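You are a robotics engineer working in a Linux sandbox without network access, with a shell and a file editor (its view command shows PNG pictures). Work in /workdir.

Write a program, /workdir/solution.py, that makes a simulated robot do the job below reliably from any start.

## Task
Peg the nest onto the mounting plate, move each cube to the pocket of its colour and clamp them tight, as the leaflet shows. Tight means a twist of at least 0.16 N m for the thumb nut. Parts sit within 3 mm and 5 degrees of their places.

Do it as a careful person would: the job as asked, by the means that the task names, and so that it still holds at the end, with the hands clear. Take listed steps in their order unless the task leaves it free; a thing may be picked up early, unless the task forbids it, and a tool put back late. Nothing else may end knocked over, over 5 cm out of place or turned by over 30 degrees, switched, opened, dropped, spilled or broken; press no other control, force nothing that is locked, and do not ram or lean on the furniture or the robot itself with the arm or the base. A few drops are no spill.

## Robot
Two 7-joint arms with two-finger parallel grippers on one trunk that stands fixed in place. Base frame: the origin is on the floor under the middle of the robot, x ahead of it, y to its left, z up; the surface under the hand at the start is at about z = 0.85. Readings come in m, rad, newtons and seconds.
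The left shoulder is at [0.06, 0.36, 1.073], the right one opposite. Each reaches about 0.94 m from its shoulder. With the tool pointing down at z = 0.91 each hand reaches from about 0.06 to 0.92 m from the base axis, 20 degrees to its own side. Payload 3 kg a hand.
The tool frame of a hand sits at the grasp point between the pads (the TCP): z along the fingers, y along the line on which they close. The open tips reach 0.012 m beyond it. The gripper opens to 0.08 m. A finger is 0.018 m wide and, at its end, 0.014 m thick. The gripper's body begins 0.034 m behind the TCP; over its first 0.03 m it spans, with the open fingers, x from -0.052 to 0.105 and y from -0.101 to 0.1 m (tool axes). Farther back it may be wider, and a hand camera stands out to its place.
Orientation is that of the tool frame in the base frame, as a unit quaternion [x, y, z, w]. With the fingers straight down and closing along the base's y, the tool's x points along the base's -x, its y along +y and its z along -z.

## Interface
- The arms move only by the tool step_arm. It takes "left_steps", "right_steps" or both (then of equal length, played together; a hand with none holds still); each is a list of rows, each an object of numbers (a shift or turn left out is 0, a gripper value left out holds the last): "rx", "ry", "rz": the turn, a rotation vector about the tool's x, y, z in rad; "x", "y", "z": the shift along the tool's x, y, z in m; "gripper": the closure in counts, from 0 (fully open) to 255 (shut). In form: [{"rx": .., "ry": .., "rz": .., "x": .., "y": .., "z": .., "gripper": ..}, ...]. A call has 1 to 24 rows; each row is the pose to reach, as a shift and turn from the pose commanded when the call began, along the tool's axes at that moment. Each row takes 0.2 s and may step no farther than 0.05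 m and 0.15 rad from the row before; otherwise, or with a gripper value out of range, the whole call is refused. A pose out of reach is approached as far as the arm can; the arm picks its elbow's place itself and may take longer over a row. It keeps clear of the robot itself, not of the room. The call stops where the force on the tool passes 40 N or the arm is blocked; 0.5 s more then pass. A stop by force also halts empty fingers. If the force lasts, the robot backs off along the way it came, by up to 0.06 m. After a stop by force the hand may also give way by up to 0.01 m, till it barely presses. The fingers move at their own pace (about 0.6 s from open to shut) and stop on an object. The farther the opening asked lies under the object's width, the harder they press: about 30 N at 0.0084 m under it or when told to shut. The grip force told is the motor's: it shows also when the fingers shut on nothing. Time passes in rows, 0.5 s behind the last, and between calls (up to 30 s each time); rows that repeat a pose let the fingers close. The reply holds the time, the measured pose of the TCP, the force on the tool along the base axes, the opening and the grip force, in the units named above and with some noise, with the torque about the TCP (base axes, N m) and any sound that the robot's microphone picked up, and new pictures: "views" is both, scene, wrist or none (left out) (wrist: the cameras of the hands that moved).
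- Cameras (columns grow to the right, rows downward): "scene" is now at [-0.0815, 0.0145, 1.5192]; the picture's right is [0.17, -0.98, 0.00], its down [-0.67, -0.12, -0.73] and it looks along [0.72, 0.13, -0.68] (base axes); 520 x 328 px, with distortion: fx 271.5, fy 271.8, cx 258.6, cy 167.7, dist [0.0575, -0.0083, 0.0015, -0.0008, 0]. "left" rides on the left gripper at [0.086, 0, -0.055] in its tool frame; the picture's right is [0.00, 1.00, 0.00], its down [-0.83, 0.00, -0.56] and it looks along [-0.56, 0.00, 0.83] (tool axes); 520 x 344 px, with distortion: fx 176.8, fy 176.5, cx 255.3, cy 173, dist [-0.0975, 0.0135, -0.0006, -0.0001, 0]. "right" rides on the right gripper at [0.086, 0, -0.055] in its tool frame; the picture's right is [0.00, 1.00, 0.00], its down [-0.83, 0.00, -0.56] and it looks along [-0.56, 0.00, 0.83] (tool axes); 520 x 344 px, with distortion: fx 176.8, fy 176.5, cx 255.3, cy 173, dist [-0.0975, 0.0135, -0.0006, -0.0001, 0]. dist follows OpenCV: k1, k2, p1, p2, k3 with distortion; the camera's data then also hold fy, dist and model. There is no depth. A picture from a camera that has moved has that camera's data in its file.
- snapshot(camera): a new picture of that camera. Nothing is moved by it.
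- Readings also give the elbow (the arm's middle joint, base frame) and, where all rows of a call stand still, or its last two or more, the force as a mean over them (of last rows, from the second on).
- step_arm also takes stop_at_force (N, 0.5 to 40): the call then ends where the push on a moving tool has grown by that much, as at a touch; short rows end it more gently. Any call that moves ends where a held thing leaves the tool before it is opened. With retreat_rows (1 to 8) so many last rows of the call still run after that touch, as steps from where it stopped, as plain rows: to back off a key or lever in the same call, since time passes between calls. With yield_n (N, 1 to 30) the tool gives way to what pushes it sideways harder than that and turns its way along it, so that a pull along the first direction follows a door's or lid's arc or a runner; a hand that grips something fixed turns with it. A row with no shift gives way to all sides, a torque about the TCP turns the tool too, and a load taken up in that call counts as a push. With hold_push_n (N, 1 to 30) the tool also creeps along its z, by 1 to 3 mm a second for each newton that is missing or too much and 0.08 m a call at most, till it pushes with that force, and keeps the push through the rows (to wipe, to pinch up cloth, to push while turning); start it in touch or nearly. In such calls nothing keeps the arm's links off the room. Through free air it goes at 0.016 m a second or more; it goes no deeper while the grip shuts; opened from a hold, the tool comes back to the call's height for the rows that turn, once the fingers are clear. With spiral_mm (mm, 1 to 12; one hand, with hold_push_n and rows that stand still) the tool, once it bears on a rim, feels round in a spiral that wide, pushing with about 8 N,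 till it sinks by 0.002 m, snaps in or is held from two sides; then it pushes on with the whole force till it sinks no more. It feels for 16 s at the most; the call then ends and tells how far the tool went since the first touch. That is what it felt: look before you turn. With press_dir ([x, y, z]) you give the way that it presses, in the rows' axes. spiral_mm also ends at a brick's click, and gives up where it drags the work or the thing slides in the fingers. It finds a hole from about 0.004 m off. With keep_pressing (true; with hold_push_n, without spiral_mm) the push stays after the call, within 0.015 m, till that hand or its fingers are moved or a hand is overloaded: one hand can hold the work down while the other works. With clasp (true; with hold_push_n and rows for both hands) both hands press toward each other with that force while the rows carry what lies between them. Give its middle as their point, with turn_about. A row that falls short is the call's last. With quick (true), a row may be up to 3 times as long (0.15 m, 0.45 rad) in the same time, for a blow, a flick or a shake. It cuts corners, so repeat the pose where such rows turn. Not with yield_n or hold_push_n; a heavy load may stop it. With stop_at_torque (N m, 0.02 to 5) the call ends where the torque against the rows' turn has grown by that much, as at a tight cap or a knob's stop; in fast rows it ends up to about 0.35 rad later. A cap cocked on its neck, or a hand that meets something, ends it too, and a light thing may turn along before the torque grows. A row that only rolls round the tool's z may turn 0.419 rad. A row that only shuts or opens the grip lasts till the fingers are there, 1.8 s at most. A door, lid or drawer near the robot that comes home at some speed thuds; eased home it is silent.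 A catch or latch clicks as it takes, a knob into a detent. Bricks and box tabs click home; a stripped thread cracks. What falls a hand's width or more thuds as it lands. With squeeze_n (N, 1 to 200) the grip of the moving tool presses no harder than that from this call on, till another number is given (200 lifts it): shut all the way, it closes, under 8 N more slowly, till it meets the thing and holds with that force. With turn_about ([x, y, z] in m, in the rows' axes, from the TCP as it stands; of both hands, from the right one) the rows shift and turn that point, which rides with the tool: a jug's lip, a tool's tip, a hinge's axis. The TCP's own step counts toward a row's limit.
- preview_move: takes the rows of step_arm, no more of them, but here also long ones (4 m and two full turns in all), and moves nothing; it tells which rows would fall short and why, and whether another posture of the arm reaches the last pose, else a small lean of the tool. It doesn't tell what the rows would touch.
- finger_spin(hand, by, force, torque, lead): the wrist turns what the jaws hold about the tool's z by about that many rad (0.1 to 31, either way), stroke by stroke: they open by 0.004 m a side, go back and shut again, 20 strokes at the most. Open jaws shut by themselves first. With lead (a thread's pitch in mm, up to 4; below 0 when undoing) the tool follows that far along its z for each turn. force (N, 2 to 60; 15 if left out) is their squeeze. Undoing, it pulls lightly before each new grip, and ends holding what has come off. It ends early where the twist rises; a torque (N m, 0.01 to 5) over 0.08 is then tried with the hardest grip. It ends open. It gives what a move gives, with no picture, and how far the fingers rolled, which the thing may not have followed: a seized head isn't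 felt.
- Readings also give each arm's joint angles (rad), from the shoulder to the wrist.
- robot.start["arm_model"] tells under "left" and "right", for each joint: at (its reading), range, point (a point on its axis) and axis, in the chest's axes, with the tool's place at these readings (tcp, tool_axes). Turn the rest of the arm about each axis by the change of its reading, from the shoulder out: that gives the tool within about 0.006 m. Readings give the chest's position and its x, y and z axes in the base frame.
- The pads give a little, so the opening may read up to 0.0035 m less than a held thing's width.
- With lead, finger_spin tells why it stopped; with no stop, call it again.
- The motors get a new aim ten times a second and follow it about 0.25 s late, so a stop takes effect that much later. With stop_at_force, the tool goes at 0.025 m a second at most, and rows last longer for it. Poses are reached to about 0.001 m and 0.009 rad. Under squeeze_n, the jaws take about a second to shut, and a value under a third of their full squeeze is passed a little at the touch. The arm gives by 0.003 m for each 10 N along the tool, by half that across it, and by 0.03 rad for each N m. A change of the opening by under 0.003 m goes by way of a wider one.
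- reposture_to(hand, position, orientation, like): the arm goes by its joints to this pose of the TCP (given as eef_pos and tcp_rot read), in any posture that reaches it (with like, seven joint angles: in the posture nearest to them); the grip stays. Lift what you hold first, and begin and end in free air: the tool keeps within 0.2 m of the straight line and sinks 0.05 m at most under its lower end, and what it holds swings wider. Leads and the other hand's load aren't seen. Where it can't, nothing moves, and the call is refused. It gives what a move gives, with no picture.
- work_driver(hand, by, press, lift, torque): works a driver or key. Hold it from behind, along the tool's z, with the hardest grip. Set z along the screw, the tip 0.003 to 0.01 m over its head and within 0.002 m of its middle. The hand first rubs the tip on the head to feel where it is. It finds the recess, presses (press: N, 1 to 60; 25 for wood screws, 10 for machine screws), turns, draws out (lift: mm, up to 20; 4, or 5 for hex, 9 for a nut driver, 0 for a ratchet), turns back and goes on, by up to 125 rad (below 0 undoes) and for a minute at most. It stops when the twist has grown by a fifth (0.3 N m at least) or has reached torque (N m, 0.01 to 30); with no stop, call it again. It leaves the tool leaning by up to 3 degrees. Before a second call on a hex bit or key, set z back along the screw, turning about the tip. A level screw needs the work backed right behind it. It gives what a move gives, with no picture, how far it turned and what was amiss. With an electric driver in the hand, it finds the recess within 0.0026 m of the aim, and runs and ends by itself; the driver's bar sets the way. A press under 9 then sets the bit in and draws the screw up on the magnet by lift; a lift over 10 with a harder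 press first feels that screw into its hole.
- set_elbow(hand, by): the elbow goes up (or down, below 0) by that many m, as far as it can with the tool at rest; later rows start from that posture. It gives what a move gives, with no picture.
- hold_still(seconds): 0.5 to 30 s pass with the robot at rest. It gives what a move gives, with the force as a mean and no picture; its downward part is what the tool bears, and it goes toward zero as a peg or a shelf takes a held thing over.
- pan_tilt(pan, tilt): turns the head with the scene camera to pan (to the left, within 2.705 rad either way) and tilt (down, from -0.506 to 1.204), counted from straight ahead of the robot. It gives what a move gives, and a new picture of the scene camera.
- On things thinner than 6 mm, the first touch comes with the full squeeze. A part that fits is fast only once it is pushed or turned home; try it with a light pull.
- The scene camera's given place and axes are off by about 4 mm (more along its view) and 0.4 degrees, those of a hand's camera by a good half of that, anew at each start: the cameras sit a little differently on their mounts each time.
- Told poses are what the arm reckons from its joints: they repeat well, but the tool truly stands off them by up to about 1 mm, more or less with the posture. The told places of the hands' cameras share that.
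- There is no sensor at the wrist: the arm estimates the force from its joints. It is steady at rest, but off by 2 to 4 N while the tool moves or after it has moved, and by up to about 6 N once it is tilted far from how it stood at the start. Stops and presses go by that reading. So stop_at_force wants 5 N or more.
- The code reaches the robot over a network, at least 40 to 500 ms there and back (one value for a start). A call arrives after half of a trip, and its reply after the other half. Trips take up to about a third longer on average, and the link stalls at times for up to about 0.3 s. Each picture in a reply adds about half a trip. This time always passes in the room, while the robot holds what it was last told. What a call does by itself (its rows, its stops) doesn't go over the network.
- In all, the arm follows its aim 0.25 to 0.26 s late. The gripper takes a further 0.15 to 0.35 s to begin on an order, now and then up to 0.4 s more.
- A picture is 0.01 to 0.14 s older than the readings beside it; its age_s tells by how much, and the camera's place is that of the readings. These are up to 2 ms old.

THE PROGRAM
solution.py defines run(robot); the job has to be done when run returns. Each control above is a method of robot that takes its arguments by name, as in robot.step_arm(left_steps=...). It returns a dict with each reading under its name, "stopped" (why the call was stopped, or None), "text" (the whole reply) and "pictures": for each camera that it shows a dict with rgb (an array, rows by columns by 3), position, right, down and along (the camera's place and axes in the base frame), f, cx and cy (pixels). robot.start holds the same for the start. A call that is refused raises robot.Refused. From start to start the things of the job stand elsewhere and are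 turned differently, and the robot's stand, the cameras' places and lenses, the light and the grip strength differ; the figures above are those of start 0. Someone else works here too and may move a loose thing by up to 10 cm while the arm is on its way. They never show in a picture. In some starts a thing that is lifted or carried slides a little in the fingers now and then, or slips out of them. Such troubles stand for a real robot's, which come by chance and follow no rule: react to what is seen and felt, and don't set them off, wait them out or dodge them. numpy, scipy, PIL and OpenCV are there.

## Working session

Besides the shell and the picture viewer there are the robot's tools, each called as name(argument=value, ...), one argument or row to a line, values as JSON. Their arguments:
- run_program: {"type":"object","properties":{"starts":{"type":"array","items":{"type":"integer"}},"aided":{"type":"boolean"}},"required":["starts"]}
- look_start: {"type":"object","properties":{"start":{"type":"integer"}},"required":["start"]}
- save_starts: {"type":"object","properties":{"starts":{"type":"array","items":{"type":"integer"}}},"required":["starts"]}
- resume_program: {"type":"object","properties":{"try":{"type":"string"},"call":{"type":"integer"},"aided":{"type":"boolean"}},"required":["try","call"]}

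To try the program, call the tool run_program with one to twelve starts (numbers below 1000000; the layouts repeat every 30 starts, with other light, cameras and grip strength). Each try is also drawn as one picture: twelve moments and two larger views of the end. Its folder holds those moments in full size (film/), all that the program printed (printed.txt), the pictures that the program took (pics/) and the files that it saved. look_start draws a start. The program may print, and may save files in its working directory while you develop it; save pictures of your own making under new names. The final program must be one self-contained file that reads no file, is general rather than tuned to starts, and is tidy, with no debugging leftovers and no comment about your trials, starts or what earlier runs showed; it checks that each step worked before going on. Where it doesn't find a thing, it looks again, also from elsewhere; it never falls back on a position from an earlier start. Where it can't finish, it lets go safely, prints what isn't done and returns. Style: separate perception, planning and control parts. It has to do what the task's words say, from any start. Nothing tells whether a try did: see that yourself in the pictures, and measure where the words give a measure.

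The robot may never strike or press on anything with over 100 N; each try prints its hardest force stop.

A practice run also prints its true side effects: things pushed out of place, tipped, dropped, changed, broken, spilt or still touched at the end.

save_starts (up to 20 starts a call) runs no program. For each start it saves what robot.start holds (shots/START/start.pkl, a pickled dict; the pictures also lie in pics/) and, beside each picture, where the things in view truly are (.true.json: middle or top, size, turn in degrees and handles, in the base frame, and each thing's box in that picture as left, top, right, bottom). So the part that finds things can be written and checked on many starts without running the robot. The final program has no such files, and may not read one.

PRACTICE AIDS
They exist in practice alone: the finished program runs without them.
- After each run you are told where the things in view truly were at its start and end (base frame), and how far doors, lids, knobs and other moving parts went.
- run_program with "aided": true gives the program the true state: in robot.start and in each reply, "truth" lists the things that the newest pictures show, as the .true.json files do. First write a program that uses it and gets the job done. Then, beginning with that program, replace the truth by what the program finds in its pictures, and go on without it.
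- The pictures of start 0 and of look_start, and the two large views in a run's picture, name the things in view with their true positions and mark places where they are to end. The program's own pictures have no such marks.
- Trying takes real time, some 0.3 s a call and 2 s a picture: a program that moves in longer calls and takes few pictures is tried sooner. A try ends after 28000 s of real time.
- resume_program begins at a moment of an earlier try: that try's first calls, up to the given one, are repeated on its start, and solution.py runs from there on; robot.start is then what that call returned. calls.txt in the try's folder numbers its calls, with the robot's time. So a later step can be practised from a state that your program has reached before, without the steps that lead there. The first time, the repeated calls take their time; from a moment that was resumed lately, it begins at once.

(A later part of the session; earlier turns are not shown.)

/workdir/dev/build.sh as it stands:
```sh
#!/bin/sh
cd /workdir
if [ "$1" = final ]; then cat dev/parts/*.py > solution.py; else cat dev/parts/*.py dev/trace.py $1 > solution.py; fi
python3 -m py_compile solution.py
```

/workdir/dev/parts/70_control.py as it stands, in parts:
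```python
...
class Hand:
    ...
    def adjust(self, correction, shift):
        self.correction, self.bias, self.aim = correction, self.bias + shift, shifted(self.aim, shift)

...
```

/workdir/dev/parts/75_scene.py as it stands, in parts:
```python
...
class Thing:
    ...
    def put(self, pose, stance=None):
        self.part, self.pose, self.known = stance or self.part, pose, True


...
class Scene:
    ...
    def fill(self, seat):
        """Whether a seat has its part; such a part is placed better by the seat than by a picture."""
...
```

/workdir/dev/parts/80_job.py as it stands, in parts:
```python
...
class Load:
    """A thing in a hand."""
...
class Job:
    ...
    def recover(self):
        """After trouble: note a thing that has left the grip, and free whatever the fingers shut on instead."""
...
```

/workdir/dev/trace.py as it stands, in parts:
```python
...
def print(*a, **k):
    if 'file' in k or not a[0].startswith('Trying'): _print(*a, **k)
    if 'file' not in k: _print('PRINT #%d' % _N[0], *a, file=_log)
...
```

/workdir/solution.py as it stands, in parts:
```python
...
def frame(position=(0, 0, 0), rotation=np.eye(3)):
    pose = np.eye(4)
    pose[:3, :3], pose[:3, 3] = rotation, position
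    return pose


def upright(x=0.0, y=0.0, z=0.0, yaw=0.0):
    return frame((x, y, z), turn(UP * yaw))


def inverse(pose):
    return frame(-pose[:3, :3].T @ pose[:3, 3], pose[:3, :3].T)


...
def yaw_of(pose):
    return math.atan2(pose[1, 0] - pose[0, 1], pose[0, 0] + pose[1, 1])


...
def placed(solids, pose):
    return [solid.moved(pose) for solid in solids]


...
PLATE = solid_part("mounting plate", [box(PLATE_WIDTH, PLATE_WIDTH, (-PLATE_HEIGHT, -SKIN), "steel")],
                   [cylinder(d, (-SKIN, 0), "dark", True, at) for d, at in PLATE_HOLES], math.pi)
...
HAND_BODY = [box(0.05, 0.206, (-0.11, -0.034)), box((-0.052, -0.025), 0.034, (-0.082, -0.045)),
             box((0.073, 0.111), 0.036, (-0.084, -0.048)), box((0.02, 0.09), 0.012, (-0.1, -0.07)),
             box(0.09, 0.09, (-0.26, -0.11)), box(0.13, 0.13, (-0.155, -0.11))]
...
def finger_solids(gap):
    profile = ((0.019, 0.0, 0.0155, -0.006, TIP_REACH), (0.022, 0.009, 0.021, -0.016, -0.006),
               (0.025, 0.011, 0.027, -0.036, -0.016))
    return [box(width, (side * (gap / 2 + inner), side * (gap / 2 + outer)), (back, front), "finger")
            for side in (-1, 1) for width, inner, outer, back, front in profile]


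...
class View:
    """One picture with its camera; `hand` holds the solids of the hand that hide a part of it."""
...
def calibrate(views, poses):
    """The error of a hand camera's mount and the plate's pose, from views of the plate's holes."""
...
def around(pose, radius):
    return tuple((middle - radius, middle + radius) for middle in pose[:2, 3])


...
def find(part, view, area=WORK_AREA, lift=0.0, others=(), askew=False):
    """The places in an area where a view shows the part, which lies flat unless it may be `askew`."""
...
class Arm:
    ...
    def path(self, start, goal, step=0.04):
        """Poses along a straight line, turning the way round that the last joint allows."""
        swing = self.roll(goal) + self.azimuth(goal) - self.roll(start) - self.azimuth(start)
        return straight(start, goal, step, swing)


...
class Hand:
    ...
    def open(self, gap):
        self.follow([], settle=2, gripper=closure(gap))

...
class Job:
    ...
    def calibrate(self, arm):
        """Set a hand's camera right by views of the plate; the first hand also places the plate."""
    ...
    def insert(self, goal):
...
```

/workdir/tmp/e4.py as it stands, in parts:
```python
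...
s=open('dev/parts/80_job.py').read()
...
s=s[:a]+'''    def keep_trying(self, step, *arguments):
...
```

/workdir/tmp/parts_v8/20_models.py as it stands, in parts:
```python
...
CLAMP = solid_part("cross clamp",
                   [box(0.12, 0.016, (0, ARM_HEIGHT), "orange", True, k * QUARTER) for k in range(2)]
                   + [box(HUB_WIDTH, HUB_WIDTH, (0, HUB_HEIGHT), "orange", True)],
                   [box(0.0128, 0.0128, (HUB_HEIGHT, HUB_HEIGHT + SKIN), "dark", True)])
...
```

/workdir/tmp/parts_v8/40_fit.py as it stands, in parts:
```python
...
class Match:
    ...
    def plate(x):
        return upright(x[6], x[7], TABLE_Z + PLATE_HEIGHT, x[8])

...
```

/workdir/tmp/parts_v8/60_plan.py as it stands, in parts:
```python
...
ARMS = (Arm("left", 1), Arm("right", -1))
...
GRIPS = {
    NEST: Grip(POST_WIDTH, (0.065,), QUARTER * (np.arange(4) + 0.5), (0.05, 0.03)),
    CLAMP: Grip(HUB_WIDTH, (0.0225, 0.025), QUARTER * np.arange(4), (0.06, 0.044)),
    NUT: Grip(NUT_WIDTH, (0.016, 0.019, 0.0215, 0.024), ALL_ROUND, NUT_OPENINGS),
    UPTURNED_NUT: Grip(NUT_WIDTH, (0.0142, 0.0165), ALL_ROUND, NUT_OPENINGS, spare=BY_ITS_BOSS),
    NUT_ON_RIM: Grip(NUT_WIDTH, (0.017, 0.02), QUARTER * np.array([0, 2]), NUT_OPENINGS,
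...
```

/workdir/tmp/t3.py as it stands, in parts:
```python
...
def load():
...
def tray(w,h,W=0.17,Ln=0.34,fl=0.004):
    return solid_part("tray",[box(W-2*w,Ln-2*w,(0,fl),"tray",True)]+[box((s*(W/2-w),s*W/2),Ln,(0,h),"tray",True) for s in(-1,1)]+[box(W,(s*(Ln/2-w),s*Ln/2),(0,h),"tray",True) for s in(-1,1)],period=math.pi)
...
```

```bash
cd /workdir && ls runs/046_start221/pics | head -40; cat runs/046_start221/pics/013_right.json; sed -n 1,80p dev/parts/30_view.py; ls dev
```

```text
000_left.json
000_left.png
000_right.json
000_right.png
000_scene.json
000_scene.png
004_left.json
004_left.png
006_right.json
006_right.png
008_left.json
008_left.png
013_right.json
013_right.png
016_right.json
016_right.png
018_right.json
018_right.png
021_right.json
021_right.png
023_right.json
023_right.png
026_right.json
026_right.png
032_left.json
032_left.png
034_left.json
034_left.png
037_left.json
037_left.png
039_left.json
039_left.png
042_left.json
042_left.png
044_left.json
044_left.png
047_left.json
047_left.png
054_left.json
054_left.png
{"position": [0.5347, -0.2203, 1.2046], "right": [0.0006, 1.0, 0.0002], "down": [0.8264, -0.0006, 0.5631], "along": [0.5631, -0.0002, -0.8263], "f": 176.8, "cx": 255.3, "cy": 173.0, "fy": 176.5, "dist": [-0.0975, 0.0135, -0.0006, -0.0001, 0], "model": "radial", "age_s": 0.03}# --------------------------------------------------------------------------
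# Perception: pictures
# --------------------------------------------------------------------------

WORK_AREA = ((0.3, 1.12), (-0.75, 0.75))


class View:
    """One picture with its camera; `hand` holds the solids of the hand that hide a part of it."""

    def __init__(self, picture, correction, bias, hand):
        axes = np.column_stack([picture["right"], picture["down"], picture["along"]])
        self.told = frame(picture["position"] + bias, Rotation.from_matrix(axes).as_matrix())
        self.pose = corrected(self.told, correction)
        self.focal = np.array([picture["f"], picture.get("fy", picture["f"])])
        self.centre = np.array([picture["cx"], picture["cy"]])
        self.dist = np.array(picture.get("dist", np.zeros(5)), float)
        self.hand = list(hand)
        self.image = cv2.GaussianBlur(np.asarray(picture["rgb"], np.float32), (0, 0), 0.6) + 6
        self.size = np.array(self.image.shape[1::-1])
        self.image /= self._table_colour()

    @property
    def eye(self):
        return self.pose[:3, 3]

    def project(self, points, pose=None):
        """Pixels of points; those behind the camera or far outside its field land outside."""
        pose = self.pose if pose is None else pose
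        local = (points - pose[:3, 3]) @ pose[:3, :3]
        x, y = np.moveaxis(local[..., :2] / np.maximum(local[..., 2:], 1e-6), -1, 0)
        k1, k2, p1, p2, k3 = self.dist
        r2 = np.minimum(x * x + y * y, 9.0)
        radial = 1 + r2 * (k1 + r2 * (k2 + r2 * k3))
        bent = np.stack([x * radial + 2 * p1 * x * y + p2 * (r2 + 2 * x * x),
                         y * radial + p1 * (r2 + 2 * y * y) + 2 * p2 * x * y], -1)
        return np.where((r2 < 9.0)[..., None], bent * self.focal + self.centre, -99.0)

    def contains(self, pixels, margin=2):
        return np.all((pixels >= margin) & (pixels < self.size - 1 - margin), axis=-1)

    def sees(self, points):
        """Which points lie in the picture and are not behind the hand."""
        hidden = cast(self.eye, points - self.eye, self.hand)[0] < 1
        return self.contains(self.project(points)) & ~hidden

    def sample(self, pixels):
        grid = np.asarray(pixels, np.float32).reshape(-1, pixels.shape[-2], 2)
        colours = cv2.remap(self.image, grid, None, cv2.INTER_CUBIC, borderMode=cv2.BORDER_REPLICATE)
        return np.maximum(colours, 0.01).reshape(pixels.shape[:-1] + (3,))

    def _table_colour(self):
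        """The colour of the grey table, by which brightness and colour cast are taken out."""
        points = plane_grid(WORK_AREA, 0.012, TABLE_Z).reshape(-1, 3)
        points = points[self.sees(points)]
        colours = self.sample(self.project(points)) if len(points) > 50 else self.image[::4, ::4]
        logs = np.log(colours.reshape(-1, 3))
        logs = logs[np.ptp(logs, axis=1) <= max(0.35, np.percentile(np.ptp(logs, axis=1), 10))]
        level = logs.mean(1)
        lit = level >= np.percentile(level, 30)
        return np.exp(np.median(logs[lit] - level[lit, None], axis=0) + np.percentile(level, 60))


def corrected(camera, correction):
    return camera @ frame(correction[:3], turn(correction[3:]))


def plane_grid(area, step, z):
    xs, ys = (np.arange(low, high, step) for low, high in area)
    x, y = np.meshgrid(xs, ys)
    return np.stack([x, y, np.full_like(x, z)], -1)


def ramp(value, low, high):
    return np.clip((value - low) / (high - low), 0, 1)


def likeness(paint, rgb):
    """How well colours that are relative to the table's match a paint, from 0 to 1."""
    r, g, b = np.moveaxis(rgb, -1, 0)
ba.py
ba2.py
build.sh
crop.py
e1.py
e2.py
e3.py
e4.py
e5.py
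ed.py
fk.py
geo.py
lg.py
lib0.py
mkresume.py
mo.py
nutcases.py
parts
sheet.py
show.py
t_hand.py
t_lib.py
t_nut.py
t_plan.py
t_skew.py
t_survey.py
t_two.py
t_yaw.py
tl.py
trace.py
tw.py
tw2.py
x1.py
x2.py
x_drop.py
x_res.py
x_spin.py
x_sq.py
```

```bash
cd /workdir && sh dev/build.sh final && cat > dev/t_cal221.py <<'E'
import sys,json,glob,math
sys.path.insert(0,'/workdir')
import numpy as np, cv2
from solution import *
import solution as S
d='/workdir/runs/046_start221/pics/'
def view(name):
    p=json.load(open(d+name+'.json')); p['rgb']=cv2.imread(d+name+'.png')[...,::-1]
    p['position']=np.array(p['position'])
    cam=frame(p['position'],np.column_stack([p['right'],p['down'],p['along']]))
    # tool from camera
    local=frame((0.086,0,-0.055),np.column_stack([[0,1,0],[-0.8264,0,-0.5631],[-0.5631,0,0.8264]]))
    tool=cam@inverse(local)
    return View(p,np.zeros(6),np.zeros(3),placed(finger_solids(0.08)+HAND_BODY[:1],tool))
for names in (['016_right','018_right','021_right','023_right','026_right'],['032_left','034_left','037_left','039_left','042_left']):
    vs,ps=[],[]
    for n in names:
        v=view(n); ms=find(PLATE,v,around(upright(0.665,-0.101,0.865),0.12))
        if ms: vs.append(v); ps.append(max(ms,key=lambda m:m.quality).pose)
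    c,seen=calibrate(vs,ps)
    print(len(vs),list(c.round(5)),list(seen[:3,3].round(5)),math.degrees(yaw_of(seen)))
E
python3 dev/t_cal221.py; ls runs/047*; cat runs/047*/printed.txt
```

```text
5 [np.float64(0.00052), np.float64(0.00157), np.float64(-0.00102), np.float64(-0.00443), np.float64(-0.00215), np.float64(0.0005)] [np.float64(0.66576), np.float64(-0.1013), np.float64(0.865)] -0.3568864559463598
5 [np.float64(0.00141), np.float64(0.00012), np.float64(-0.00585), np.float64(0.00282), np.float64(-0.00168), np.float64(0.00109)] [np.float64(0.66392), np.float64(-0.10208), np.float64(0.865)] -0.25602758302474476
calls.txt
film
film.png
pics
printed.txt
solution.py
resumed [0.6645, -0.1005, 0.9586] gap 0.007 F [-0.2, -2.2, 1.3] stopped in row 5 (left hand): the force on the tool changed by as much as was asked; the commanded pose now lies on the row's line, as far along as the tool got
wait [0.6645, -0.1005, 0.9586] gap 0.007 F [0.1, -2.4, 0.7] None
[('cube nest', [0.665, -0.101, 0.907], -90.0, 0), ('cross clamp', [0.665, -0.1, 0.931], -45.0, 0)]
```

```bash
cd /workdir && cat > dev/x_221.py <<'E'

_init=Job.__init__
def _init2(self,robot):
    _init(self,robot); s=self.scene
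    s.plate.put(upright(0.66576,-0.1013,0.865,math.radians(-0.36))); s.tray.put(upright(0.71,0.21,0.85,0.0))
    self.hands['right' if 'right' in self.hands else ARMS[1]].adjust(np.array([0.00052,0.00157,-0.00102,-0.00443,-0.00215,0.0005]),np.zeros(3))
    left=self.hands[ARMS[0]]; assert left.side=='left'
    left.adjust(np.array([0.00141,0.00012,-0.00585,0.00282,-0.00168,0.00109]),np.array([0.00184,0.00078,0]))
    for seat in s.seats[:-2]:
        t=next(t for t in s.loose if t.part is seat.part); t.put(seat.pose); s.fill(seat)
    s.nut.put(upright(0.559,0.238,0.85))
    seat=s.seats[-2]
    pose=upright(*left.pose[:2,3],left.pose[2,3]-0.0225,yaw_of(seat.pose))
    s.clamp.pose=pose
    self.load=Load(left,s.clamp,GRIPS[CLAMP],inverse(left.pose)@pose,seat,1)
Job.__init__=_init2
def _survey(self):
    self.recover(); return True
Job.survey=_survey
Job.calibrate=lambda self,arm: True
E
sh dev/build.sh dev/x_221.py; grep -n "^ARMS" dev/parts/*
```

```text
dev/parts/60_plan.py:105:ARMS = (Arm("left", 1), Arm("right", -1))
```

resume_program(
  try="046_start221",
  call=139,
  aided=true,
)

```text
start 221: the program ran to its end; ended at 783 s after 143 calls; force stops 0; side effects: none; picture: runs/048_start221/film.png
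truly, at the start (base frame, m): cube nest middle [0.71, 0.123, 0.905], turned -90.0 degrees; blue cube middle [0.927, -0.378, 0.875], turned 165.0 degrees; white cube middle [0.665, -0.346, 0.875], turned 30.0 degrees; red cube middle [0.806, -0.232, 0.875], turned 108.0 degrees; blue cube middle [0.629, -0.557, 0.875], turned -25.0 degrees; cross clamp middle [0.734, 0.288, 0.864], turned -42.0 degrees; thumb nut middle [0.559, 0.238, 0.858], turned 174.0 degrees; nest kit tray middle [0.71, 0.21, 0.857], turned -90.0 degrees
truly, at the end (base frame, m): cube nest middle [0.665, -0.101, 0.907], turned -90.0 degrees; blue cube middle [0.63, -0.065, 0.896], turned -90.0 degrees; white cube middle [0.629, -0.135, 0.896], turned 89.0 degrees; red cube middle [0.699, -0.136, 0.896], turned 179.0 degrees; blue cube middle [0.701, -0.066, 0.896], turned -1.0 degrees; cross clamp middle [0.665, -0.101, 0.931], turned -46.0 degrees; thumb nut middle [0.665, -0.101, 0.949], turned 127.0 degrees
The thumb nut bears a twist of 0.36 N m and stands -0.2 mm over the clamp, which is 0.3 degrees askew.
The fixture is built and clamped tight.
```

```bash
cd /workdir && sh dev/build.sh final && python3 dev/lg.py 048_start221 1 12 | cut -c1-220; cat dev/parts/10_head.py dev/parts/20_models.py
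```

```text
#1 step L 4r t291.9 [ 0.6645 -0.1005 0.9586] F [0.1 -2.4 0.7] Tz 0.05 gap 0.007 21.2
#2 step L 18r feel t293.0 [ 0.6645 -0.1005 0.9586] F [0.2 -1.9 1.5] Tz 0.1 gap 0.007 21.3 stopped in row 2 (left hand): TOUCH; the commanded pose now lies on the row's line as far along as
#3 step L 3r g147 t294.9 [ 0.6645 -0.1005 0.9586] F [0.2 -1.7 1.8] Tz 0.12 gap 0.0342 0.1
#4 step L 7r t296.9 [ 0.6646 -0.1006 1.03 ] F [0.4 -0.5 -0.3] Tz -0.01 gap 0.0342 0.0
#5 step L 21r t301.7 [0.4578 0.4533 1.1438] F [-0.3 -1.4 -1.3] Tz 0.05 gap 0.0342 0.0
#6 step L 4r t303.1 [0.4478 0.4792 1.1486] F [-1.6 -0.9 -0.6] Tz -0.09 gap 0.0342 0.0
#7 step R 16r g0 t306.9 [ 0.6367 -0.1759 1.0434] F [1.3 0.2 -0.5] Tz -0.04 gap 0.0794 0.0
#8 snap R
   nofind cross clamp
   nofind cross clamp
   nofind cross clamp
   nofind cross clamp
   fit cross clamp (0.6656 -0.1040 0.9240 y44.2 t0.7) d [0. 0. 0.] q 0.58/0.95 n232 found v1 err [ 0.6 -4.1 3. ] dyaw -0.8 tt 0
   fit cross clamp (0.6610 -0.1159 0.9377 y46.7 t5.5) d [0. 0. 0.] q 0.52/0.96 n256 found v1 err [ -3.1 -15.8 16.6] dyaw 1.7 tt 0
   nofind cross clamp
#9 step R 9r g0 t321.2 [ 0.6259 -0.12 1.0596] F [0.4 0.0 0.5] Tz -0.07 gap 0.0794 0.2
#10 snap R
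   fit cross clamp (0.6674 -0.0997 0.9208 y45.7 t4.2) d [ 1.8 4.3 -3.1] q 0.62/0.97 n417 any multi v2 err [ 1.9 -0.3 -0.2] dyaw 0.7 tt 0
   fit cross clamp (0.6673 -0.0996 0.9208 y45.7 t4.2) d [-0.1 0.1 0. ] q 0.69/0.98 n215 inplace v1 err [ 1.8 -0.2 -0.2] dyaw 0.7 tt 0
#11 step R 15r g64 t329.8 [ 0.6787 -0.1233 1.0317] F [0.1 0.2 3.0] Tz -0.05 gap 0.0595 0.1
#12 snap R
   fit cross clamp (0.6670 -0.1011 0.9222 y44.8 t3.1) d [-0.3 -1.4 1.4] q 0.61/0.97 n284 v1 err [ 1.7 -1.6 1.2] dyaw -0.2 tt 0
"""Build the cube fixture as its leaflet shows.

The nest is pegged onto the mounting plate, the blue, red and white cubes go
into their pockets, the cross clamp goes over the post and the thumb nut is
spun on and tightened.

Perception fits solid models of the parts to the pictures of the hand cameras,
planning picks grasps that are in reach and clear of everything else, control
turns poses into rows for the arms, and the job ties these together and checks
each step.  Units are m, rad and N; a pose is a 4 x 4 matrix.
"""
import contextlib
import itertools
import math
from dataclasses import dataclass, replace

import cv2
import numpy as np
from scipy.optimize import least_squares
from scipy.spatial.transform import Rotation

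# --------------------------------------------------------------------------
# Geometry
# --------------------------------------------------------------------------

QUARTER = math.pi / 2
UP = np.array([0.0, 0.0, 1.0])


def turn(vector):
    return Rotation.from_rotvec(vector).as_matrix()


def turn_vector(rotation):
    return Rotation.from_matrix(rotation).as_rotvec()


def frame(position=(0, 0, 0), rotation=np.eye(3)):
    pose = np.eye(4)
    pose[:3, :3], pose[:3, 3] = rotation, position
    return pose


def upright(x=0.0, y=0.0, z=0.0, yaw=0.0):
    return frame((x, y, z), turn(UP * yaw))


def inverse(pose):
    return frame(-pose[:3, :3].T @ pose[:3, 3], pose[:3, :3].T)


def transform(pose, points):
    return np.asarray(points, float) @ pose[:3, :3].T + pose[:3, 3]


def shifted(pose, offset):
    return frame(pose[:3, 3] + offset, pose[:3, :3])


def raised(pose, height):
    return shifted(pose, UP * height)


def wrap(angle, period=2 * math.pi):
    return (angle + period / 2) % period - period / 2


def yaw_of(pose):
    return math.atan2(pose[1, 0] - pose[0, 1], pose[0, 0] + pose[1, 1])


def tilt_of(pose):
    return math.acos(np.clip(pose[2, 2], -1, 1))


def levelled(pose):
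    return upright(*pose[:3, 3], yaw_of(pose))


def flat_distance(a, b):
    return float(np.linalg.norm(a[:2, 3] - b[:2, 3]))


def unit(vectors):
    return vectors / np.maximum(np.linalg.norm(vectors, axis=-1, keepdims=True), 1e-12)


@dataclass(frozen=True)
class Solid:
    """A box, or a cylinder about its z, given by its middle and half sizes."""
    pose: np.ndarray
    half: np.ndarray
    paint: str = "other"
    round: bool = False
    traced: bool = False

    def moved(self, pose):
        return replace(self, pose=pose @ self.pose)


def box(x, y, z, paint="other", traced=False, yaw=0.0):
    """A box from its spans; a single number stands for a span of that width about 0."""
    spans = np.array([(-s / 2, s / 2) if np.isscalar(s) else sorted(s) for s in (x, y, z)])
    pose = upright(yaw=yaw) @ frame(spans.mean(1))
    return Solid(pose, np.ptp(spans, axis=1) / 2, paint, False, traced)


def cylinder(diameter, z, paint, traced=False, at=(0, 0)):
    solid = box(diameter, diameter, z, paint, traced).moved(upright(*at))
    return replace(solid, round=True)


def placed(solids, pose):
    return [solid.moved(pose) for solid in solids]


# --------------------------------------------------------------------------
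# The parts and the hand
# --------------------------------------------------------------------------

TABLE_Z = 0.85
PLATE_WIDTH, PLATE_HEIGHT, PEG_OFFSET, PEG_LENGTH = 0.2, 0.015, 0.0468, 0.0095
POCKET_OFFSET, PATCH_WIDTH = 0.0355, 0.037
FLOOR_Z, POCKET_Z, RIM_Z, POST_Z, STUD_Z = 0.005, 0.006, 0.014, 0.073, 0.093    # over the nest's underside
POST_WIDTH, STUD_LEAD_IN, THREAD_PITCH_MM = 0.012, 0.008, 1.25
CUBE_SIZE = 0.0497
CLAMP_Z, HUB_WIDTH, HUB_HEIGHT, ARM_HEIGHT = POCKET_Z + 0.05, 0.028, 0.02, 0.006
NUT_WIDTH, NUT_HEIGHT, BOSS_WIDTH, BOSS_HEIGHT = 0.027, 0.0158, 0.014, 0.0053
SKIN = 0.0002

# In the order of the leaflet, as seen from the robot: x away from it, y to its left.
POCKETS = (("blue", 1, 1), ("blue", -1, 1), ("red", 1, -1), ("white", -1, -1))
CORNERS = tuple(itertools.product((-1, 1), repeat=2))
PLATE_HOLES = ([(0.0232, (0, 0))] + [(0.0052, (0, s * 0.055)) for s in (-1, 1)]
               + [(0.0072, (i * PEG_OFFSET, j * PEG_OFFSET)) for i, j in CORNERS])

PAINTS = {"blue": (0.25, 0.5, 1.2), "red": (1.4, 0.55, 0.5), "white": (1.3, 1.3, 1.3),
          "orange": (1.3, 0.7, 0.35), "gold": (0.8, 0.65, 0.25), "steel": (1.0, 1.0, 1.0),
          "dark": (0.3, 0.3, 0.3), "tray": (0.3, 0.55, 0.85)}


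@dataclass(frozen=True, eq=False)
class Part:
    """A kind of thing.  Its origin is the middle of its underside (the plate: of its top)."""
    name: str
    solids: list                # what it looks like
    hull: list                  # the room that it takes
    period: float = QUARTER     # the turn about z after which it looks the same


def nest_solids():
    solids = [box(0.132, 0.132, (0, FLOOR_Z), "dark"),
              box(POST_WIDTH, POST_WIDTH, (RIM_Z, POST_Z - 0.002), traced=True, yaw=QUARTER / 2),
              cylinder(0.008, (POST_Z - 0.002, STUD_Z), "other")]
    for colour, i, j in POCKETS:
        pocket = [box(PATCH_WIDTH, PATCH_WIDTH, (FLOOR_Z, FLOOR_Z + SKIN), colour, traced=True)]
        pocket += [box((0.026, 0.0285), 0.057, (FLOOR_Z, RIM_Z), "dark", yaw=k * QUARTER)
                   for k in range(4)]
        solids += placed(pocket, upright(i * POCKET_OFFSET, j * POCKET_OFFSET))
    return solids


def solid_part(name, body, marks=(), period=QUARTER):
    return Part(name, body + list(marks), body, period)


PLATE = solid_part("mounting plate", [box(PLATE_WIDTH, PLATE_WIDTH, (-PLATE_HEIGHT, -SKIN), "steel")],
                   [cylinder(d, (-SKIN, 0), "dark", True, at) for d, at in PLATE_HOLES], math.pi)
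NEST = Part("nest", nest_solids(),
            [box(0.132, 0.132, (-PEG_LENGTH, RIM_Z)),
             box(POST_WIDTH, POST_WIDTH, (RIM_Z, STUD_Z), yaw=QUARTER / 2)], 2 * math.pi)
CUBES = {colour: solid_part(colour + " cube", [box(CUBE_SIZE, CUBE_SIZE, (0, CUBE_SIZE), colour, True)])
         for colour in ("blue", "red", "white")}
CLAMP = solid_part("cross clamp",
                   [box(0.12, 0.016, (0, ARM_HEIGHT), "orange", True, k * QUARTER) for k in range(2)]
                   + [box(HUB_WIDTH, HUB_WIDTH, (0, HUB_HEIGHT), "orange", True)],
                   [box(0.0128, 0.0128, (HUB_HEIGHT, HUB_HEIGHT + SKIN), "dark", True)])
NUT = solid_part("thumb nut",
                 [cylinder(NUT_WIDTH, (BOSS_HEIGHT, NUT_HEIGHT), "gold", True),
                  cylinder(BOSS_WIDTH, (0, BOSS_HEIGHT), "gold", True)],
                 [cylinder(0.0084, (z, z + SKIN), "dark", True) for z in (-SKIN, NUT_HEIGHT)], QUARTER / 4)
TRAY = solid_part("tray",
                  [box(0.164, 0.334, (0, 0.004), "tray", True)]
                  + [box((s * 0.082, s * 0.085), 0.34, (0, 0.014), "tray", True) for s in (-1, 1)]
                  + [box(0.17, (s * 0.167, s * 0.17), (0, 0.014), "tray", True) for s in (-1, 1)], period=math.pi)

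# A nut that has tumbled rests in another stance; these are its poses in the frames of those stances.
KNURL_Z = (NUT_HEIGHT + BOSS_HEIGHT) / 2
ON_RIM = frame((-KNURL_Z, 0, NUT_WIDTH / 2), turn((0, QUARTER, 0)))
UPTURNED = frame((0, 0, NUT_HEIGHT), turn((math.pi, 0, 0)))
NUT_ON_RIM, UPTURNED_NUT = (replace(NUT, solids=placed(NUT.solids, pose), hull=placed(NUT.hull, pose))
                            for pose in (ON_RIM, UPTURNED))
NUTS = (NUT, NUT_ON_RIM, UPTURNED_NUT)


def kind(part):
    return NUT if part in NUTS else part


TABLE = box(3.0, 3.0, (TABLE_Z - 0.1, TABLE_Z))
# The leaflet's stand and the screw feeder behind the plate, in the plate's frame.
BACKDROP = [box((0, side * 0.012), 0.43, (-0.29, 0.004)).moved(frame((0.31, 0.09, 0.25), turn((0, side * 0.35, 0))))
            for side in (-1, 1)] + [box((0.34, 0.56), (0.28, 0.5), (-PLATE_HEIGHT, 0.15))]

FULL_GAP, TIP_REACH = 0.08, 0.012
HAND_BODY = [box(0.05, 0.206, (-0.11, -0.034)), box((-0.052, -0.025), 0.034, (-0.082, -0.045)),
             box((0.073, 0.111), 0.036, (-0.084, -0.048)), box((0.02, 0.09), 0.012, (-0.1, -0.07)),
             box(0.09, 0.09, (-0.26, -0.11)), box(0.13, 0.13, (-0.155, -0.11))]
FOREARM = box((-0.25, 0.05), 0.18, 0.115)                       # about the wrist, x along the forearm
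ROLLED_FOREARM = cylinder(0.3, (-0.3, -0.17), "other")          # in the tool's frame


def jaw_sweep(gap, width):
    """The room through which the finger tips pass in shutting on a thing."""
    return [box(0.019, (side * width / 2, side * gap / 2), (-0.006, TIP_REACH)) for side in (-1, 1)]


def finger_solids(gap):
    profile = ((0.019, 0.0, 0.0155, -0.006, TIP_REACH), (0.022, 0.009, 0.021, -0.016, -0.006),
               (0.025, 0.011, 0.027, -0.036, -0.016))
    return [box(width, (side * (gap / 2 + inner), side * (gap / 2 + outer)), (back, front), "finger")
            for side in (-1, 1) for width, inner, outer, back, front in profile]
```

```bash
cd /workdir && cat dev/parts/60_plan.py
```

```text
# --------------------------------------------------------------------------
# Planning
# --------------------------------------------------------------------------

TOOL_DOWN = frame(rotation=np.diag([-1.0, 1.0, -1.0]))
VIEW_CENTRE = 0.072             # how far beyond the TCP a hand camera's axis meets the tool's
MEETING = (0.54, 0.0, 1.14)     # where a part is passed from hand to hand
HAND_CAMERA = np.array([0.086, 0.0, -0.055])
WRIST_BACK, WRIST_ASIDE, WRIST_REACH, ROLL_RANGE = 0.207, 0.088, 0.714, math.radians(153)
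TRAVEL_ROOM, GRASP_ROOM, POST_HEIGHT, MOST_FITTING_LEAN = 0.018, 0.0015, 1.15, 0.2
LOW_THINGS = box(3.0, 3.0, (TABLE_Z - 0.1, TABLE_Z + 0.04))     # where a thing may have been moved to unseen


def backed_off(tool, distance):
    return tool @ frame((0, 0, -distance))


def straight(start, goal, step, swing=0.0):
    """Poses along a straight line, which swing about the vertical and lean by the rest of the turn."""
    lean = turn_vector(turn(-UP * swing) @ goal[:3, :3] @ start[:3, :3].T)
    shift = goal[:3, 3] - start[:3, 3]
    count = math.ceil(max(np.linalg.norm(shift) / step, (abs(swing) + np.linalg.norm(lean)) / 0.14, 1))
    return [frame(start[:3, 3] + shift * t, turn(UP * swing * t) @ turn(lean * t) @ start[:3, :3])
            for t in np.arange(1, count + 1) / count]


def clearance(solids, obstacles):
    """The least gap between two sets of solids along their separating axes; below 0 they overlap."""
    if not obstacles:
        return np.inf
    a, b = (np.array([s.pose for s in group]) for group in (solids, obstacles))
    half_a, half_b = (np.array([s.half for s in group]) for group in (solids, obstacles))
    axes_a, axes_b = np.broadcast_arrays(a[:, None, :3, :3].swapaxes(2, 3), b[None, :, :3, :3].swapaxes(2, 3))
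    crossed = np.cross(axes_a[:, :, :, None], axes_b[:, :, None]).reshape(len(a), len(b), 9, 3)
    axes = unit(np.concatenate([axes_a, axes_b, crossed], axis=2))
    apart = np.abs(axes @ (b[None, :, :3, 3] - a[:, None, :3, 3])[..., None])
    for own, half, group, shape in ((axes_a, half_a, solids, (-1, 1, 1, 1)), (axes_b, half_b, obstacles, (-1, 1, 1))):
        spans = np.abs(axes @ own.swapaxes(2, 3)) * half.reshape(shape[:-1] + (3,))
        flat = np.where(np.reshape([s.round for s in group], shape),
                        np.hypot(spans[..., :1], spans[..., 1:2]), spans[..., :1] + spans[..., 1:2])
        apart -= flat + spans[..., 2:]
    return float(np.where(np.linalg.norm(axes, axis=3) > 0.5, apart[..., 0], -1).max(2).min())


@dataclass(frozen=True)
class Arm:
    """What an arm reaches and the room that it takes."""
    side: str
    sign: int

    @property
    def shoulder(self):
        return np.array([0.06, 0.36 * self.sign, 1.073])

    def post(self, x, aside):
        """The tool pointing down, high over the table on this arm's own side."""
        return upright(x, aside * self.sign, POST_HEIGHT) @ TOOL_DOWN

    def meeting(self, giving):
        """The poses by which this hand comes to face the other, crosswise to it: upright, tipped, and there."""
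        ready = self.post(MEETING[0], 0.24) @ upright(yaw=0 if giving else self.sign * -QUARTER)
        there = frame(MEETING, turn((-self.sign * QUARTER, 0, 0)) @ ready[:3, :3])
        return ready, backed_off(there, 0.1), there

    def _wrist(self, tool):
        """The way from the shoulder to the wrist, and from there out to the tool's axis."""
        axis = tool[:3, 2]
        offset = tool[:3, 3] - WRIST_BACK * axis - self.shoulder
        outward = unit(offset - axis * (offset @ axis))
        return offset - WRIST_ASIDE * outward, outward

    def slack(self, tool):
        return WRIST_REACH - np.linalg.norm(self._wrist(tool)[0])

    def azimuth(self, pose):
        x, y, _ = pose[:3, 3] - self.shoulder
        return math.atan2(y, x)

    def roll(self, tool):
        """The last joint's angle from the middle of its range."""
        outward = self._wrist(tool)[1]
        return wrap(math.atan2(-outward @ tool[:3, 1], -outward @ tool[:3, 0]) + self.sign * QUARTER / 2)

    def reaches(self, *tools):
        return all(self.slack(tool) > 0 and abs(self.roll(tool)) < ROLL_RANGE for tool in tools)

    def drawn_in(self, tool):
        """The pose, moved level toward the shoulder by as much as it is out of reach."""
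        return shifted(tool, 1.1 * min(self.slack(tool), 0) * unit(self._wrist(tool)[0] * (1, 1, 0)))

    def solids(self, tool, gap):
        """The fingers, the hand and the forearm; in line with the tool, the forearm may roll any way."""
        offset = self._wrist(tool)[0]
        along, across = unit(offset), unit(np.cross(offset, tool[:3, 2]))
        wrist = frame(self.shoulder + offset, np.column_stack([along, across, np.cross(along, across)]))
        rolled = [ROLLED_FOREARM] if tool[:3, 2] @ along > 0.6 else []
        return placed(finger_solids(gap) + HAND_BODY + rolled, tool) + [FOREARM.moved(wrist)]

    def path(self, start, goal, step=0.04):
        """Poses along a straight line, turning the way round that the last joint allows."""
        swing = self.roll(goal) + self.azimuth(goal) - self.roll(start) - self.azimuth(start)
        return straight(start, goal, step, swing)


ARMS = (Arm("left", 1), Arm("right", -1))


def route(arm, start, goal, gap, load, things, walls):
    """Poses up, back, across, out and down, no higher and no farther back than the hand and its load need.

    The load's solids are given in the tool's frame.  Things are passed over, walls are passed in front of.
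    """
    def clear(tools, obstacles, room):
        return all(clearance(arm.solids(tool, gap) + placed(load, tool), obstacles) > room for tool in tools)

    def leg(a, b, step):
        return [] if np.array_equal(a, b) else [arm.drawn_in(tool) for tool in arm.path(a, b, step)]

    narrowest = min(0.005, *(clearance(arm.solids(end, gap) + placed(load, end), walls) for end in (start, goal)))
    heights = np.arange(min(start[2, 3], goal[2, 3]), 1.3, 0.012)
    for height, retreat in sorted(itertools.product(heights, (0, 0.04, 0.08, 0.14)), key=sum):
        front = max(start[0, 3], goal[0, 3]) - retreat
        tops = [raised(end, max(height - end[2, 3], 0)) for end in (start, goal)]
        a, b = (shifted(top, (min(front - top[0, 3], 0), 0, 0)) for top in tops)
        if clear(tops, things + [LOW_THINGS], TRAVEL_ROOM) and clear(map(arm.drawn_in, (a, b)), walls, TRAVEL_ROOM):
            up, back, across = leg(start, tops[0], 0.025), leg(tops[0], a, 0.02), leg(a, b, 0.03)
            out, down = leg(b, tops[1], 0.02), leg(tops[1], goal, 0.025)
            if (clear(across, walls, TRAVEL_ROOM) and clear(up + back + out + down, walls, narrowest - 0.002)
                    and clear(back + across + out, things + [LOW_THINGS], TRAVEL_ROOM)):
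                return up + back + across + out + down
    return None


def viewpoint(arm, target, yaw, distance, obstacles, pitch=0.0):
    """A free pose from which the hand camera sees a point, leaning back as far as the reach needs."""
    sight = unit(np.array([0, 0, VIEW_CENTRE]) - HAND_CAMERA)
    spot = frame(target)
    heading = upright(yaw=arm.azimuth(spot))
    for lean, farther in itertools.product(np.arange(0, 1.0, 0.1), (0, 0.03, 0.06, 0.1)):
        tool = (spot @ heading @ frame(rotation=turn((0, -lean, 0)) @ turn(UP * yaw)) @ TOOL_DOWN
                @ frame(rotation=turn((0, pitch, 0))) @ frame(-HAND_CAMERA - sight * (distance + farther)))
        if arm.reaches(tool) and clearance(arm.solids(tool, FULL_GAP), obstacles) > TRAVEL_ROOM:
            return tool
    return None


def lookouts(arms, spot, distance, obstacles):
    """Arms and poses from which to see a spot from several sides, the easiest first."""
    found = [(arm, viewpoint(arm, spot[:3, 3], yaw, distance, obstacles + [TABLE]))
             for arm in arms for yaw in np.arange(-2.4, 2.5, 0.8)]
    return sorted(((arm, tool) for arm, tool in found if tool is not None),
                  key=lambda item: strain(*item) + 2 * tilt_of(item[1] @ TOOL_DOWN))


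def second_looks(view, spot, obstacles, count=3):
    """A few lookouts that see a spot along lines well apart from a view's and from each other's."""
    sights, chosen = [unit(spot[:3, 3] - view.eye)], []
    for arm, tool in lookouts(ARMS, spot, 0.23, obstacles):
        sight = unit(spot[:3, 3] - transform(tool, HAND_CAMERA))
        if len(chosen) < count and max(sight @ other for other in sights) < math.cos(0.5):
            sights.append(sight)
            chosen.append((arm, tool))
    return chosen


@dataclass(frozen=True)
class Stretch:
    """How a grasp departs from the plain one, to get at a part that is far off or hemmed in."""
    lean: float = 0.0       # of the tool about the line on which the pads close
    inset: float = 0.0      # of the TCP from the part's axis, toward the hand
    skew: float = 0.0       # of the pads from square; in shutting they turn the part
    level: bool = False     # whether a tilted part is taken as if it lay flat


@dataclass(frozen=True)
class Grip:
    """How a part is taken: the TCP on its axis, the pads on faces that lie `width` apart."""
    width: float
    heights: tuple      # of the TCP over the part's origin, the best first
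    yaws: np.ndarray
    openings: tuple     # the widest first
    most_inset: float = 0.0
    most_skew: float = 0.0
    topple: float = 0.0     # the lean with which the part is set down, so that it falls over
    spare: "Grip" = None    # for where this one finds no room

    def stretches(self, tilted):
        """The stretches that this grip bears, the mildest first."""
        blends = itertools.product((0, 0.25, 0.4, 0.52, 0.64, 0.75, 0.87, 1.0), (0, 0.5, 1), (0, -0.5, 0.5, -1, 1))
        ranked = sorted(blends, key=lambda blend: blend[0] + 0.6 * blend[1] ** 2 + 0.8 * blend[2] ** 2)
        return dict.fromkeys(Stretch(lean, inset * self.most_inset * (lean > 0), skew * self.most_skew, level)
                             for lean, inset, skew in ranked for level in (False, tilted))


ALL_ROUND, NUT_OPENINGS = np.linspace(0, 2 * math.pi, 32, False), (0.056, 0.044, 0.036)
BY_ITS_FACES = Grip(NUT_HEIGHT, (0.017, 0.02, 0.026), QUARTER * np.array([1, 3]), NUT_OPENINGS, most_skew=1.0)
BY_ITS_BOSS = Grip(BOSS_WIDTH, (0.024,), ALL_ROUND, NUT_OPENINGS)
GRIPS = {
    NEST: Grip(POST_WIDTH, (0.065,), QUARTER * (np.arange(4) + 0.5), (0.05, 0.03)),
    CLAMP: Grip(HUB_WIDTH, (0.0225, 0.025), QUARTER * np.arange(4), (0.06, 0.044)),
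    NUT: Grip(NUT_WIDTH, (0.016, 0.019, 0.0215, 0.024), ALL_ROUND, NUT_OPENINGS),
    UPTURNED_NUT: Grip(NUT_WIDTH, (0.0142, 0.0165), ALL_ROUND, NUT_OPENINGS, spare=BY_ITS_BOSS),
    NUT_ON_RIM: Grip(NUT_WIDTH, (0.017, 0.02), QUARTER * np.array([0, 2]), NUT_OPENINGS,
                     most_skew=0.3, topple=-0.7, spare=BY_ITS_FACES),
    **{part: Grip(CUBE_SIZE, (0.046,), QUARTER * np.arange(4), (FULL_GAP, 0.068, 0.056), 0.021, 0.4)
       for part in CUBES.values()},
}


@dataclass(frozen=True)
class Grasp:
    arm: Arm
    grip: Grip
    hold: np.ndarray    # the tool in the frame of the part as it lies
    held: np.ndarray    # the part in the tool's frame once the fingers are shut
    opening: float
    cost: float


def grasps(arm, part, pose, obstacles, grip=None, stretch=Stretch()):
    """The ways in which an arm can take a part."""
    grip, below = grip or GRIPS[part], [TABLE] + placed(part.hull, pose)
    waist = upright(z=grip.heights[0] - TIP_REACH / 2)
    squared = (levelled(pose @ waist) @ inverse(waist) if stretch.level else pose) @ upright(yaw=stretch.skew)
    for yaw, side in itertools.product(grip.yaws, (-1, 1) if stretch.lean else (0,)):
        options, leaning = [], frame((-side * stretch.inset, 0, 0), turn((0, side * stretch.lean, 0)))
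        for (rank, height), opening in itertools.product(enumerate(grip.heights), grip.openings):
            tool = squared @ upright(z=height, yaw=yaw) @ TOOL_DOWN @ leaning
            stations = [tool, backed_off(tool, 0.025), backed_off(tool, VIEW_CENTRE), raised(tool, 0.03)]
            if arm.reaches(*stations) and clearance(arm.solids(tool, opening), below) > GRASP_ROOM:
                room = min(clearance(arm.solids(station, opening), obstacles) for station in stations)
                if min(room, clearance(placed(jaw_sweep(opening, grip.width), tool), obstacles)) > GRASP_ROOM:
                    cost = 0.01 / min(room, (opening - grip.width) / 2, 0.015) + 0.5 * rank + strain(arm, tool)
                    held = frame(rotation=turn((0, grip.topple, 0))) @ inverse(tool) @ squared
                    options.append(Grasp(arm, grip, inverse(pose) @ tool, held, opening, cost))
        if options:
            yield min(options, key=lambda grasp: grasp.cost)


def strain(arm, tool):
    """How unwelcome a pose is: the last joint far from its middle, the arm stretched or across the body."""
    across = ramp(-arm.sign * arm.azimuth(tool), 0.5, 1.0)
    return float(0.15 * arm.roll(tool) ** 2 + ramp(arm.slack(tool), 0.05, 0) + across)


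def alike(part, pose):
    """The poses in which a part is as good as in this one."""
    return [pose @ upright(yaw=yaw) for yaw in np.arange(0, 2 * math.pi - 1e-6, part.period)]


def landings(arm, part, hold, goals, height, obstacles, least_room=0.0):
    """The goals at which an arm can set a held part down from a height, each with its cost."""
    gap = GRIPS[part].width + 0.006
    for goal in goals:
        tool = goal @ hold
        if arm.reaches(tool, raised(tool, height)) and clearance(arm.solids(tool, gap), [TABLE]) > -GRASP_ROOM:
            room = min(clearance(arm.solids(raised(tool, up), gap), obstacles) for up in (0, 0.02, height))
            if room > least_room:
                yield strain(arm, tool) + 0.004 / (np.clip(room, 0, 0.01) + 0.004), goal


def best_landing(arm, part, hold, goals, height, obstacles):
    """The best goal for a part that is in the fingers already and may just brush by; None if there is none."""
    options = landings(arm, part, hold, goals, height, obstacles, -0.002)
    return min(options, key=lambda landing: landing[0], default=(None, None))[1]


def resting_place(arm, part, pose, hold, spots, obstacles):
    """The first of some spots on which an arm can set a part down, as a pose of the part."""
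    for spot in spots:
        yaw = yaw_of(pose) + arm.azimuth(spot) - arm.azimuth(pose)
        goals = [spot @ upright(yaw=yaw + extra) for extra in (0, 0.4, -0.4)]
        for _, goal in landings(arm, part, hold, goals, 0.04, obstacles, 0.01):
            if arm.slack(goal @ hold) > 0.02:
                return goal
    return None


def plan_fitting(arms, part, pose, seat, height, obstacles):
    """The best grasp with which a part goes straight to its seat; None if there is none."""
    options = [replace(grasp, cost=grasp.cost + cost)
               for arm in arms for grasp in grasps(arm, part, pose, obstacles)
               for cost, _ in landings(arm, part, grasp.hold, alike(part, seat), height, obstacles)]
    return min(options, key=lambda grasp: grasp.cost, default=None)


def plan_relay(arms, part, pose, spots, obstacles):
    """The mildest grasp with which a part goes to one of some spots; None if there is none."""
    grips = filter(None, (GRIPS[part], GRIPS[part].spare))
    ways = [(grip, stretch) for grip in grips for stretch in grip.stretches(tilt_of(pose) > 0.05)]
    for rank, way in enumerate(ways):
        options = [grasp for arm in arms for grasp in grasps(arm, part, pose, obstacles, *way)]
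        for grasp in sorted(options, key=lambda grasp: grasp.cost):
            if resting_place(grasp.arm, part, pose, inverse(grasp.held), spots, obstacles) is not None:
                return replace(grasp, cost=grasp.cost + 10 + 0.2 * rank)
    return None


def free_spots(part, pose, plate, seat, obstacles):
    """Roomy places on the table from which an arm gets a part to its seat, the nearest first."""
    x, y, _ = plate[:3, 3]
    grid = plane_grid(((x - 0.24, x + 0.16), (y - 0.42, y + 0.5)), 0.03, SEARCHES[part].rest)
    arms = [arm for arm in ARMS if arm.slack(raised(seat, 0.12) @ TOOL_DOWN) > 0.005]
    radius = max(np.linalg.norm(solid.half[:2]) for solid in part.hull)
    room = [cylinder(2 * radius + 0.07, (-0.01, 0.1), "other")]
    spots = [upright(*point) for point in grid.reshape(-1, 3)]
    spots = [spot for spot in spots if any(arm.slack(raised(spot, 0.1) @ TOOL_DOWN) > 0.05 for arm in arms)
             and flat_distance(spot, pose) > 0.05 and clearance(placed(room, spot), obstacles) > 0]
    return sorted(spots, key=lambda spot: flat_distance(spot, pose))
```

View /workdir/runs/048_start221/film.png

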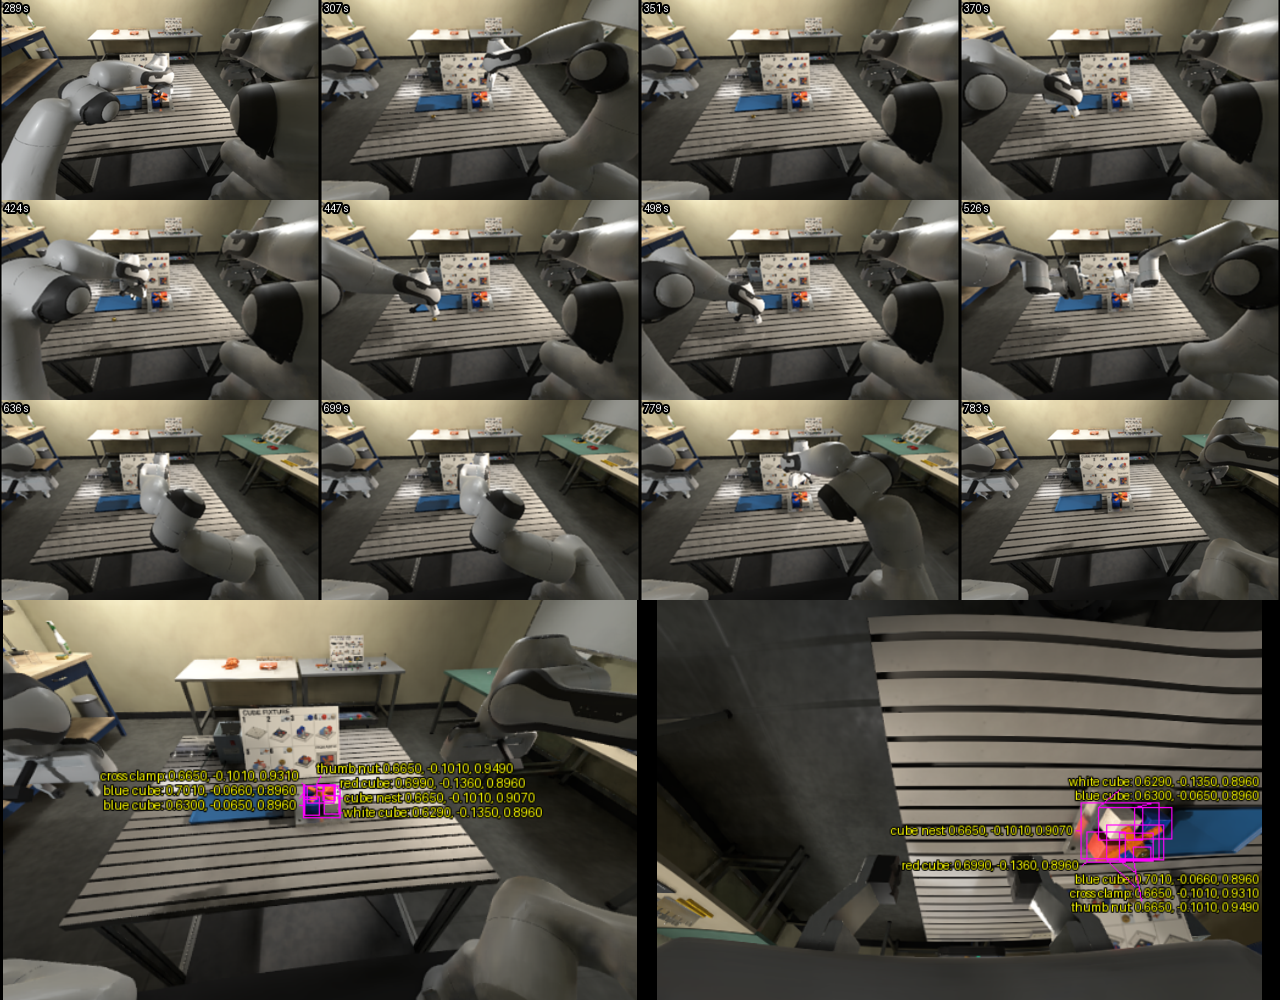

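```bash
cd /workdir && grep -E "PRINT|PICK|LETGO|leaves|left the" runs/048_start221/log.txt | cut -c1-240; awk 'length>120' solution.py | wc -l; grep -n "open(\|pickle\|truth" solution.py; python3 -m pyflakes solution.py 2>&1 | head; cp -r dev/parts tmp/parts_v9; cp solution.py tmp/final_v9.py; wc -l solution.py
```

```text
PICK thumb nut (0.5606 0.2376 0.8489 y0.0 t0.0) left lean 0.00 settle [0. 0. 0.] open 0.056 cost 1.7 [0.    0.    0.016]
      t377.0 [0.5955 0.1149 0.956 ] F [-3.0, -1.6, 1.3] T [0.22, -0.23, -0.03] gap 0.0 16.7 stopped in row 9 (left hand): the held thing left the tool; the commanded pose is now the measured one
PRINT #27 Trying again: the left hand did not arrive (stopped in row 9 (left hand): the held thing left the tool; the commanded pose is now the measured one)
PICK thumb nut (0.5729 0.2261 0.8485 y0.1 t18.1) left lean 0.00 settle [0. 0. 0.] open 0.056 cost 2.8 [-0.      0.      0.0215]
      t423.8 [0.6123 0.0895 0.9727] F [1.8, -0.9, -0.2] T [-0.12, 0.33, 0.11] gap 0.0 16.3 stopped in row 10 (left hand): the held thing left the tool; the commanded pose is now the measured one
PRINT #43 Trying again: the left hand did not arrive (stopped in row 10 (left hand): the held thing left the tool; the commanded pose is now the measured one)
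PICK thumb nut/UP (0.5382 0.2292 0.8493 y-0.0 t0.0) left lean 0.00 settle [0. 0. 0.] open 0.056 cost 10.7 [0.     0.     0.0142]
      t461.8 [0.5363 0.2332 1.0269] F [-2.5, 0.7, 1.5] T [-0.14, -0.14, -0.05] gap 0.0 16.5 stopped in row 8 (left hand): the held thing left the tool; the commanded pose is now the measured one
PRINT #59 Trying again: the left hand did not arrive (stopped in row 8 (left hand): the held thing left the tool; the commanded pose is now the measured one)
PICK thumb nut/UP (0.5376 0.2287 0.8498 y-0.1 t0.0) left lean 0.00 settle [0. 0. 0.] open 0.056 cost 10.7 [0.     0.     0.0142]
LETGO thumb nut (0.6657 -0.1019 0.9495 y44.2 t0.2) vs seat [ 0.  -0.5 -0.5]
PRINT #141 The thumb nut bears a twist of 0.36 N m and stands -0.2 mm over the clamp, which is 0.3 degrees askew.
PRINT #143 The fixture is built and clamped tight.
0
1205:    def open(self, gap):
1209:        self.open(gap)
1665:            hand.open(grasp.opening)
1724:            giver.open(grip.openings[0])
1730:                    hand.open(grip.openings[0])
1851:        hand.open(grasp.opening)
python3.13: No module named pyflakes
1912 solution.py
```

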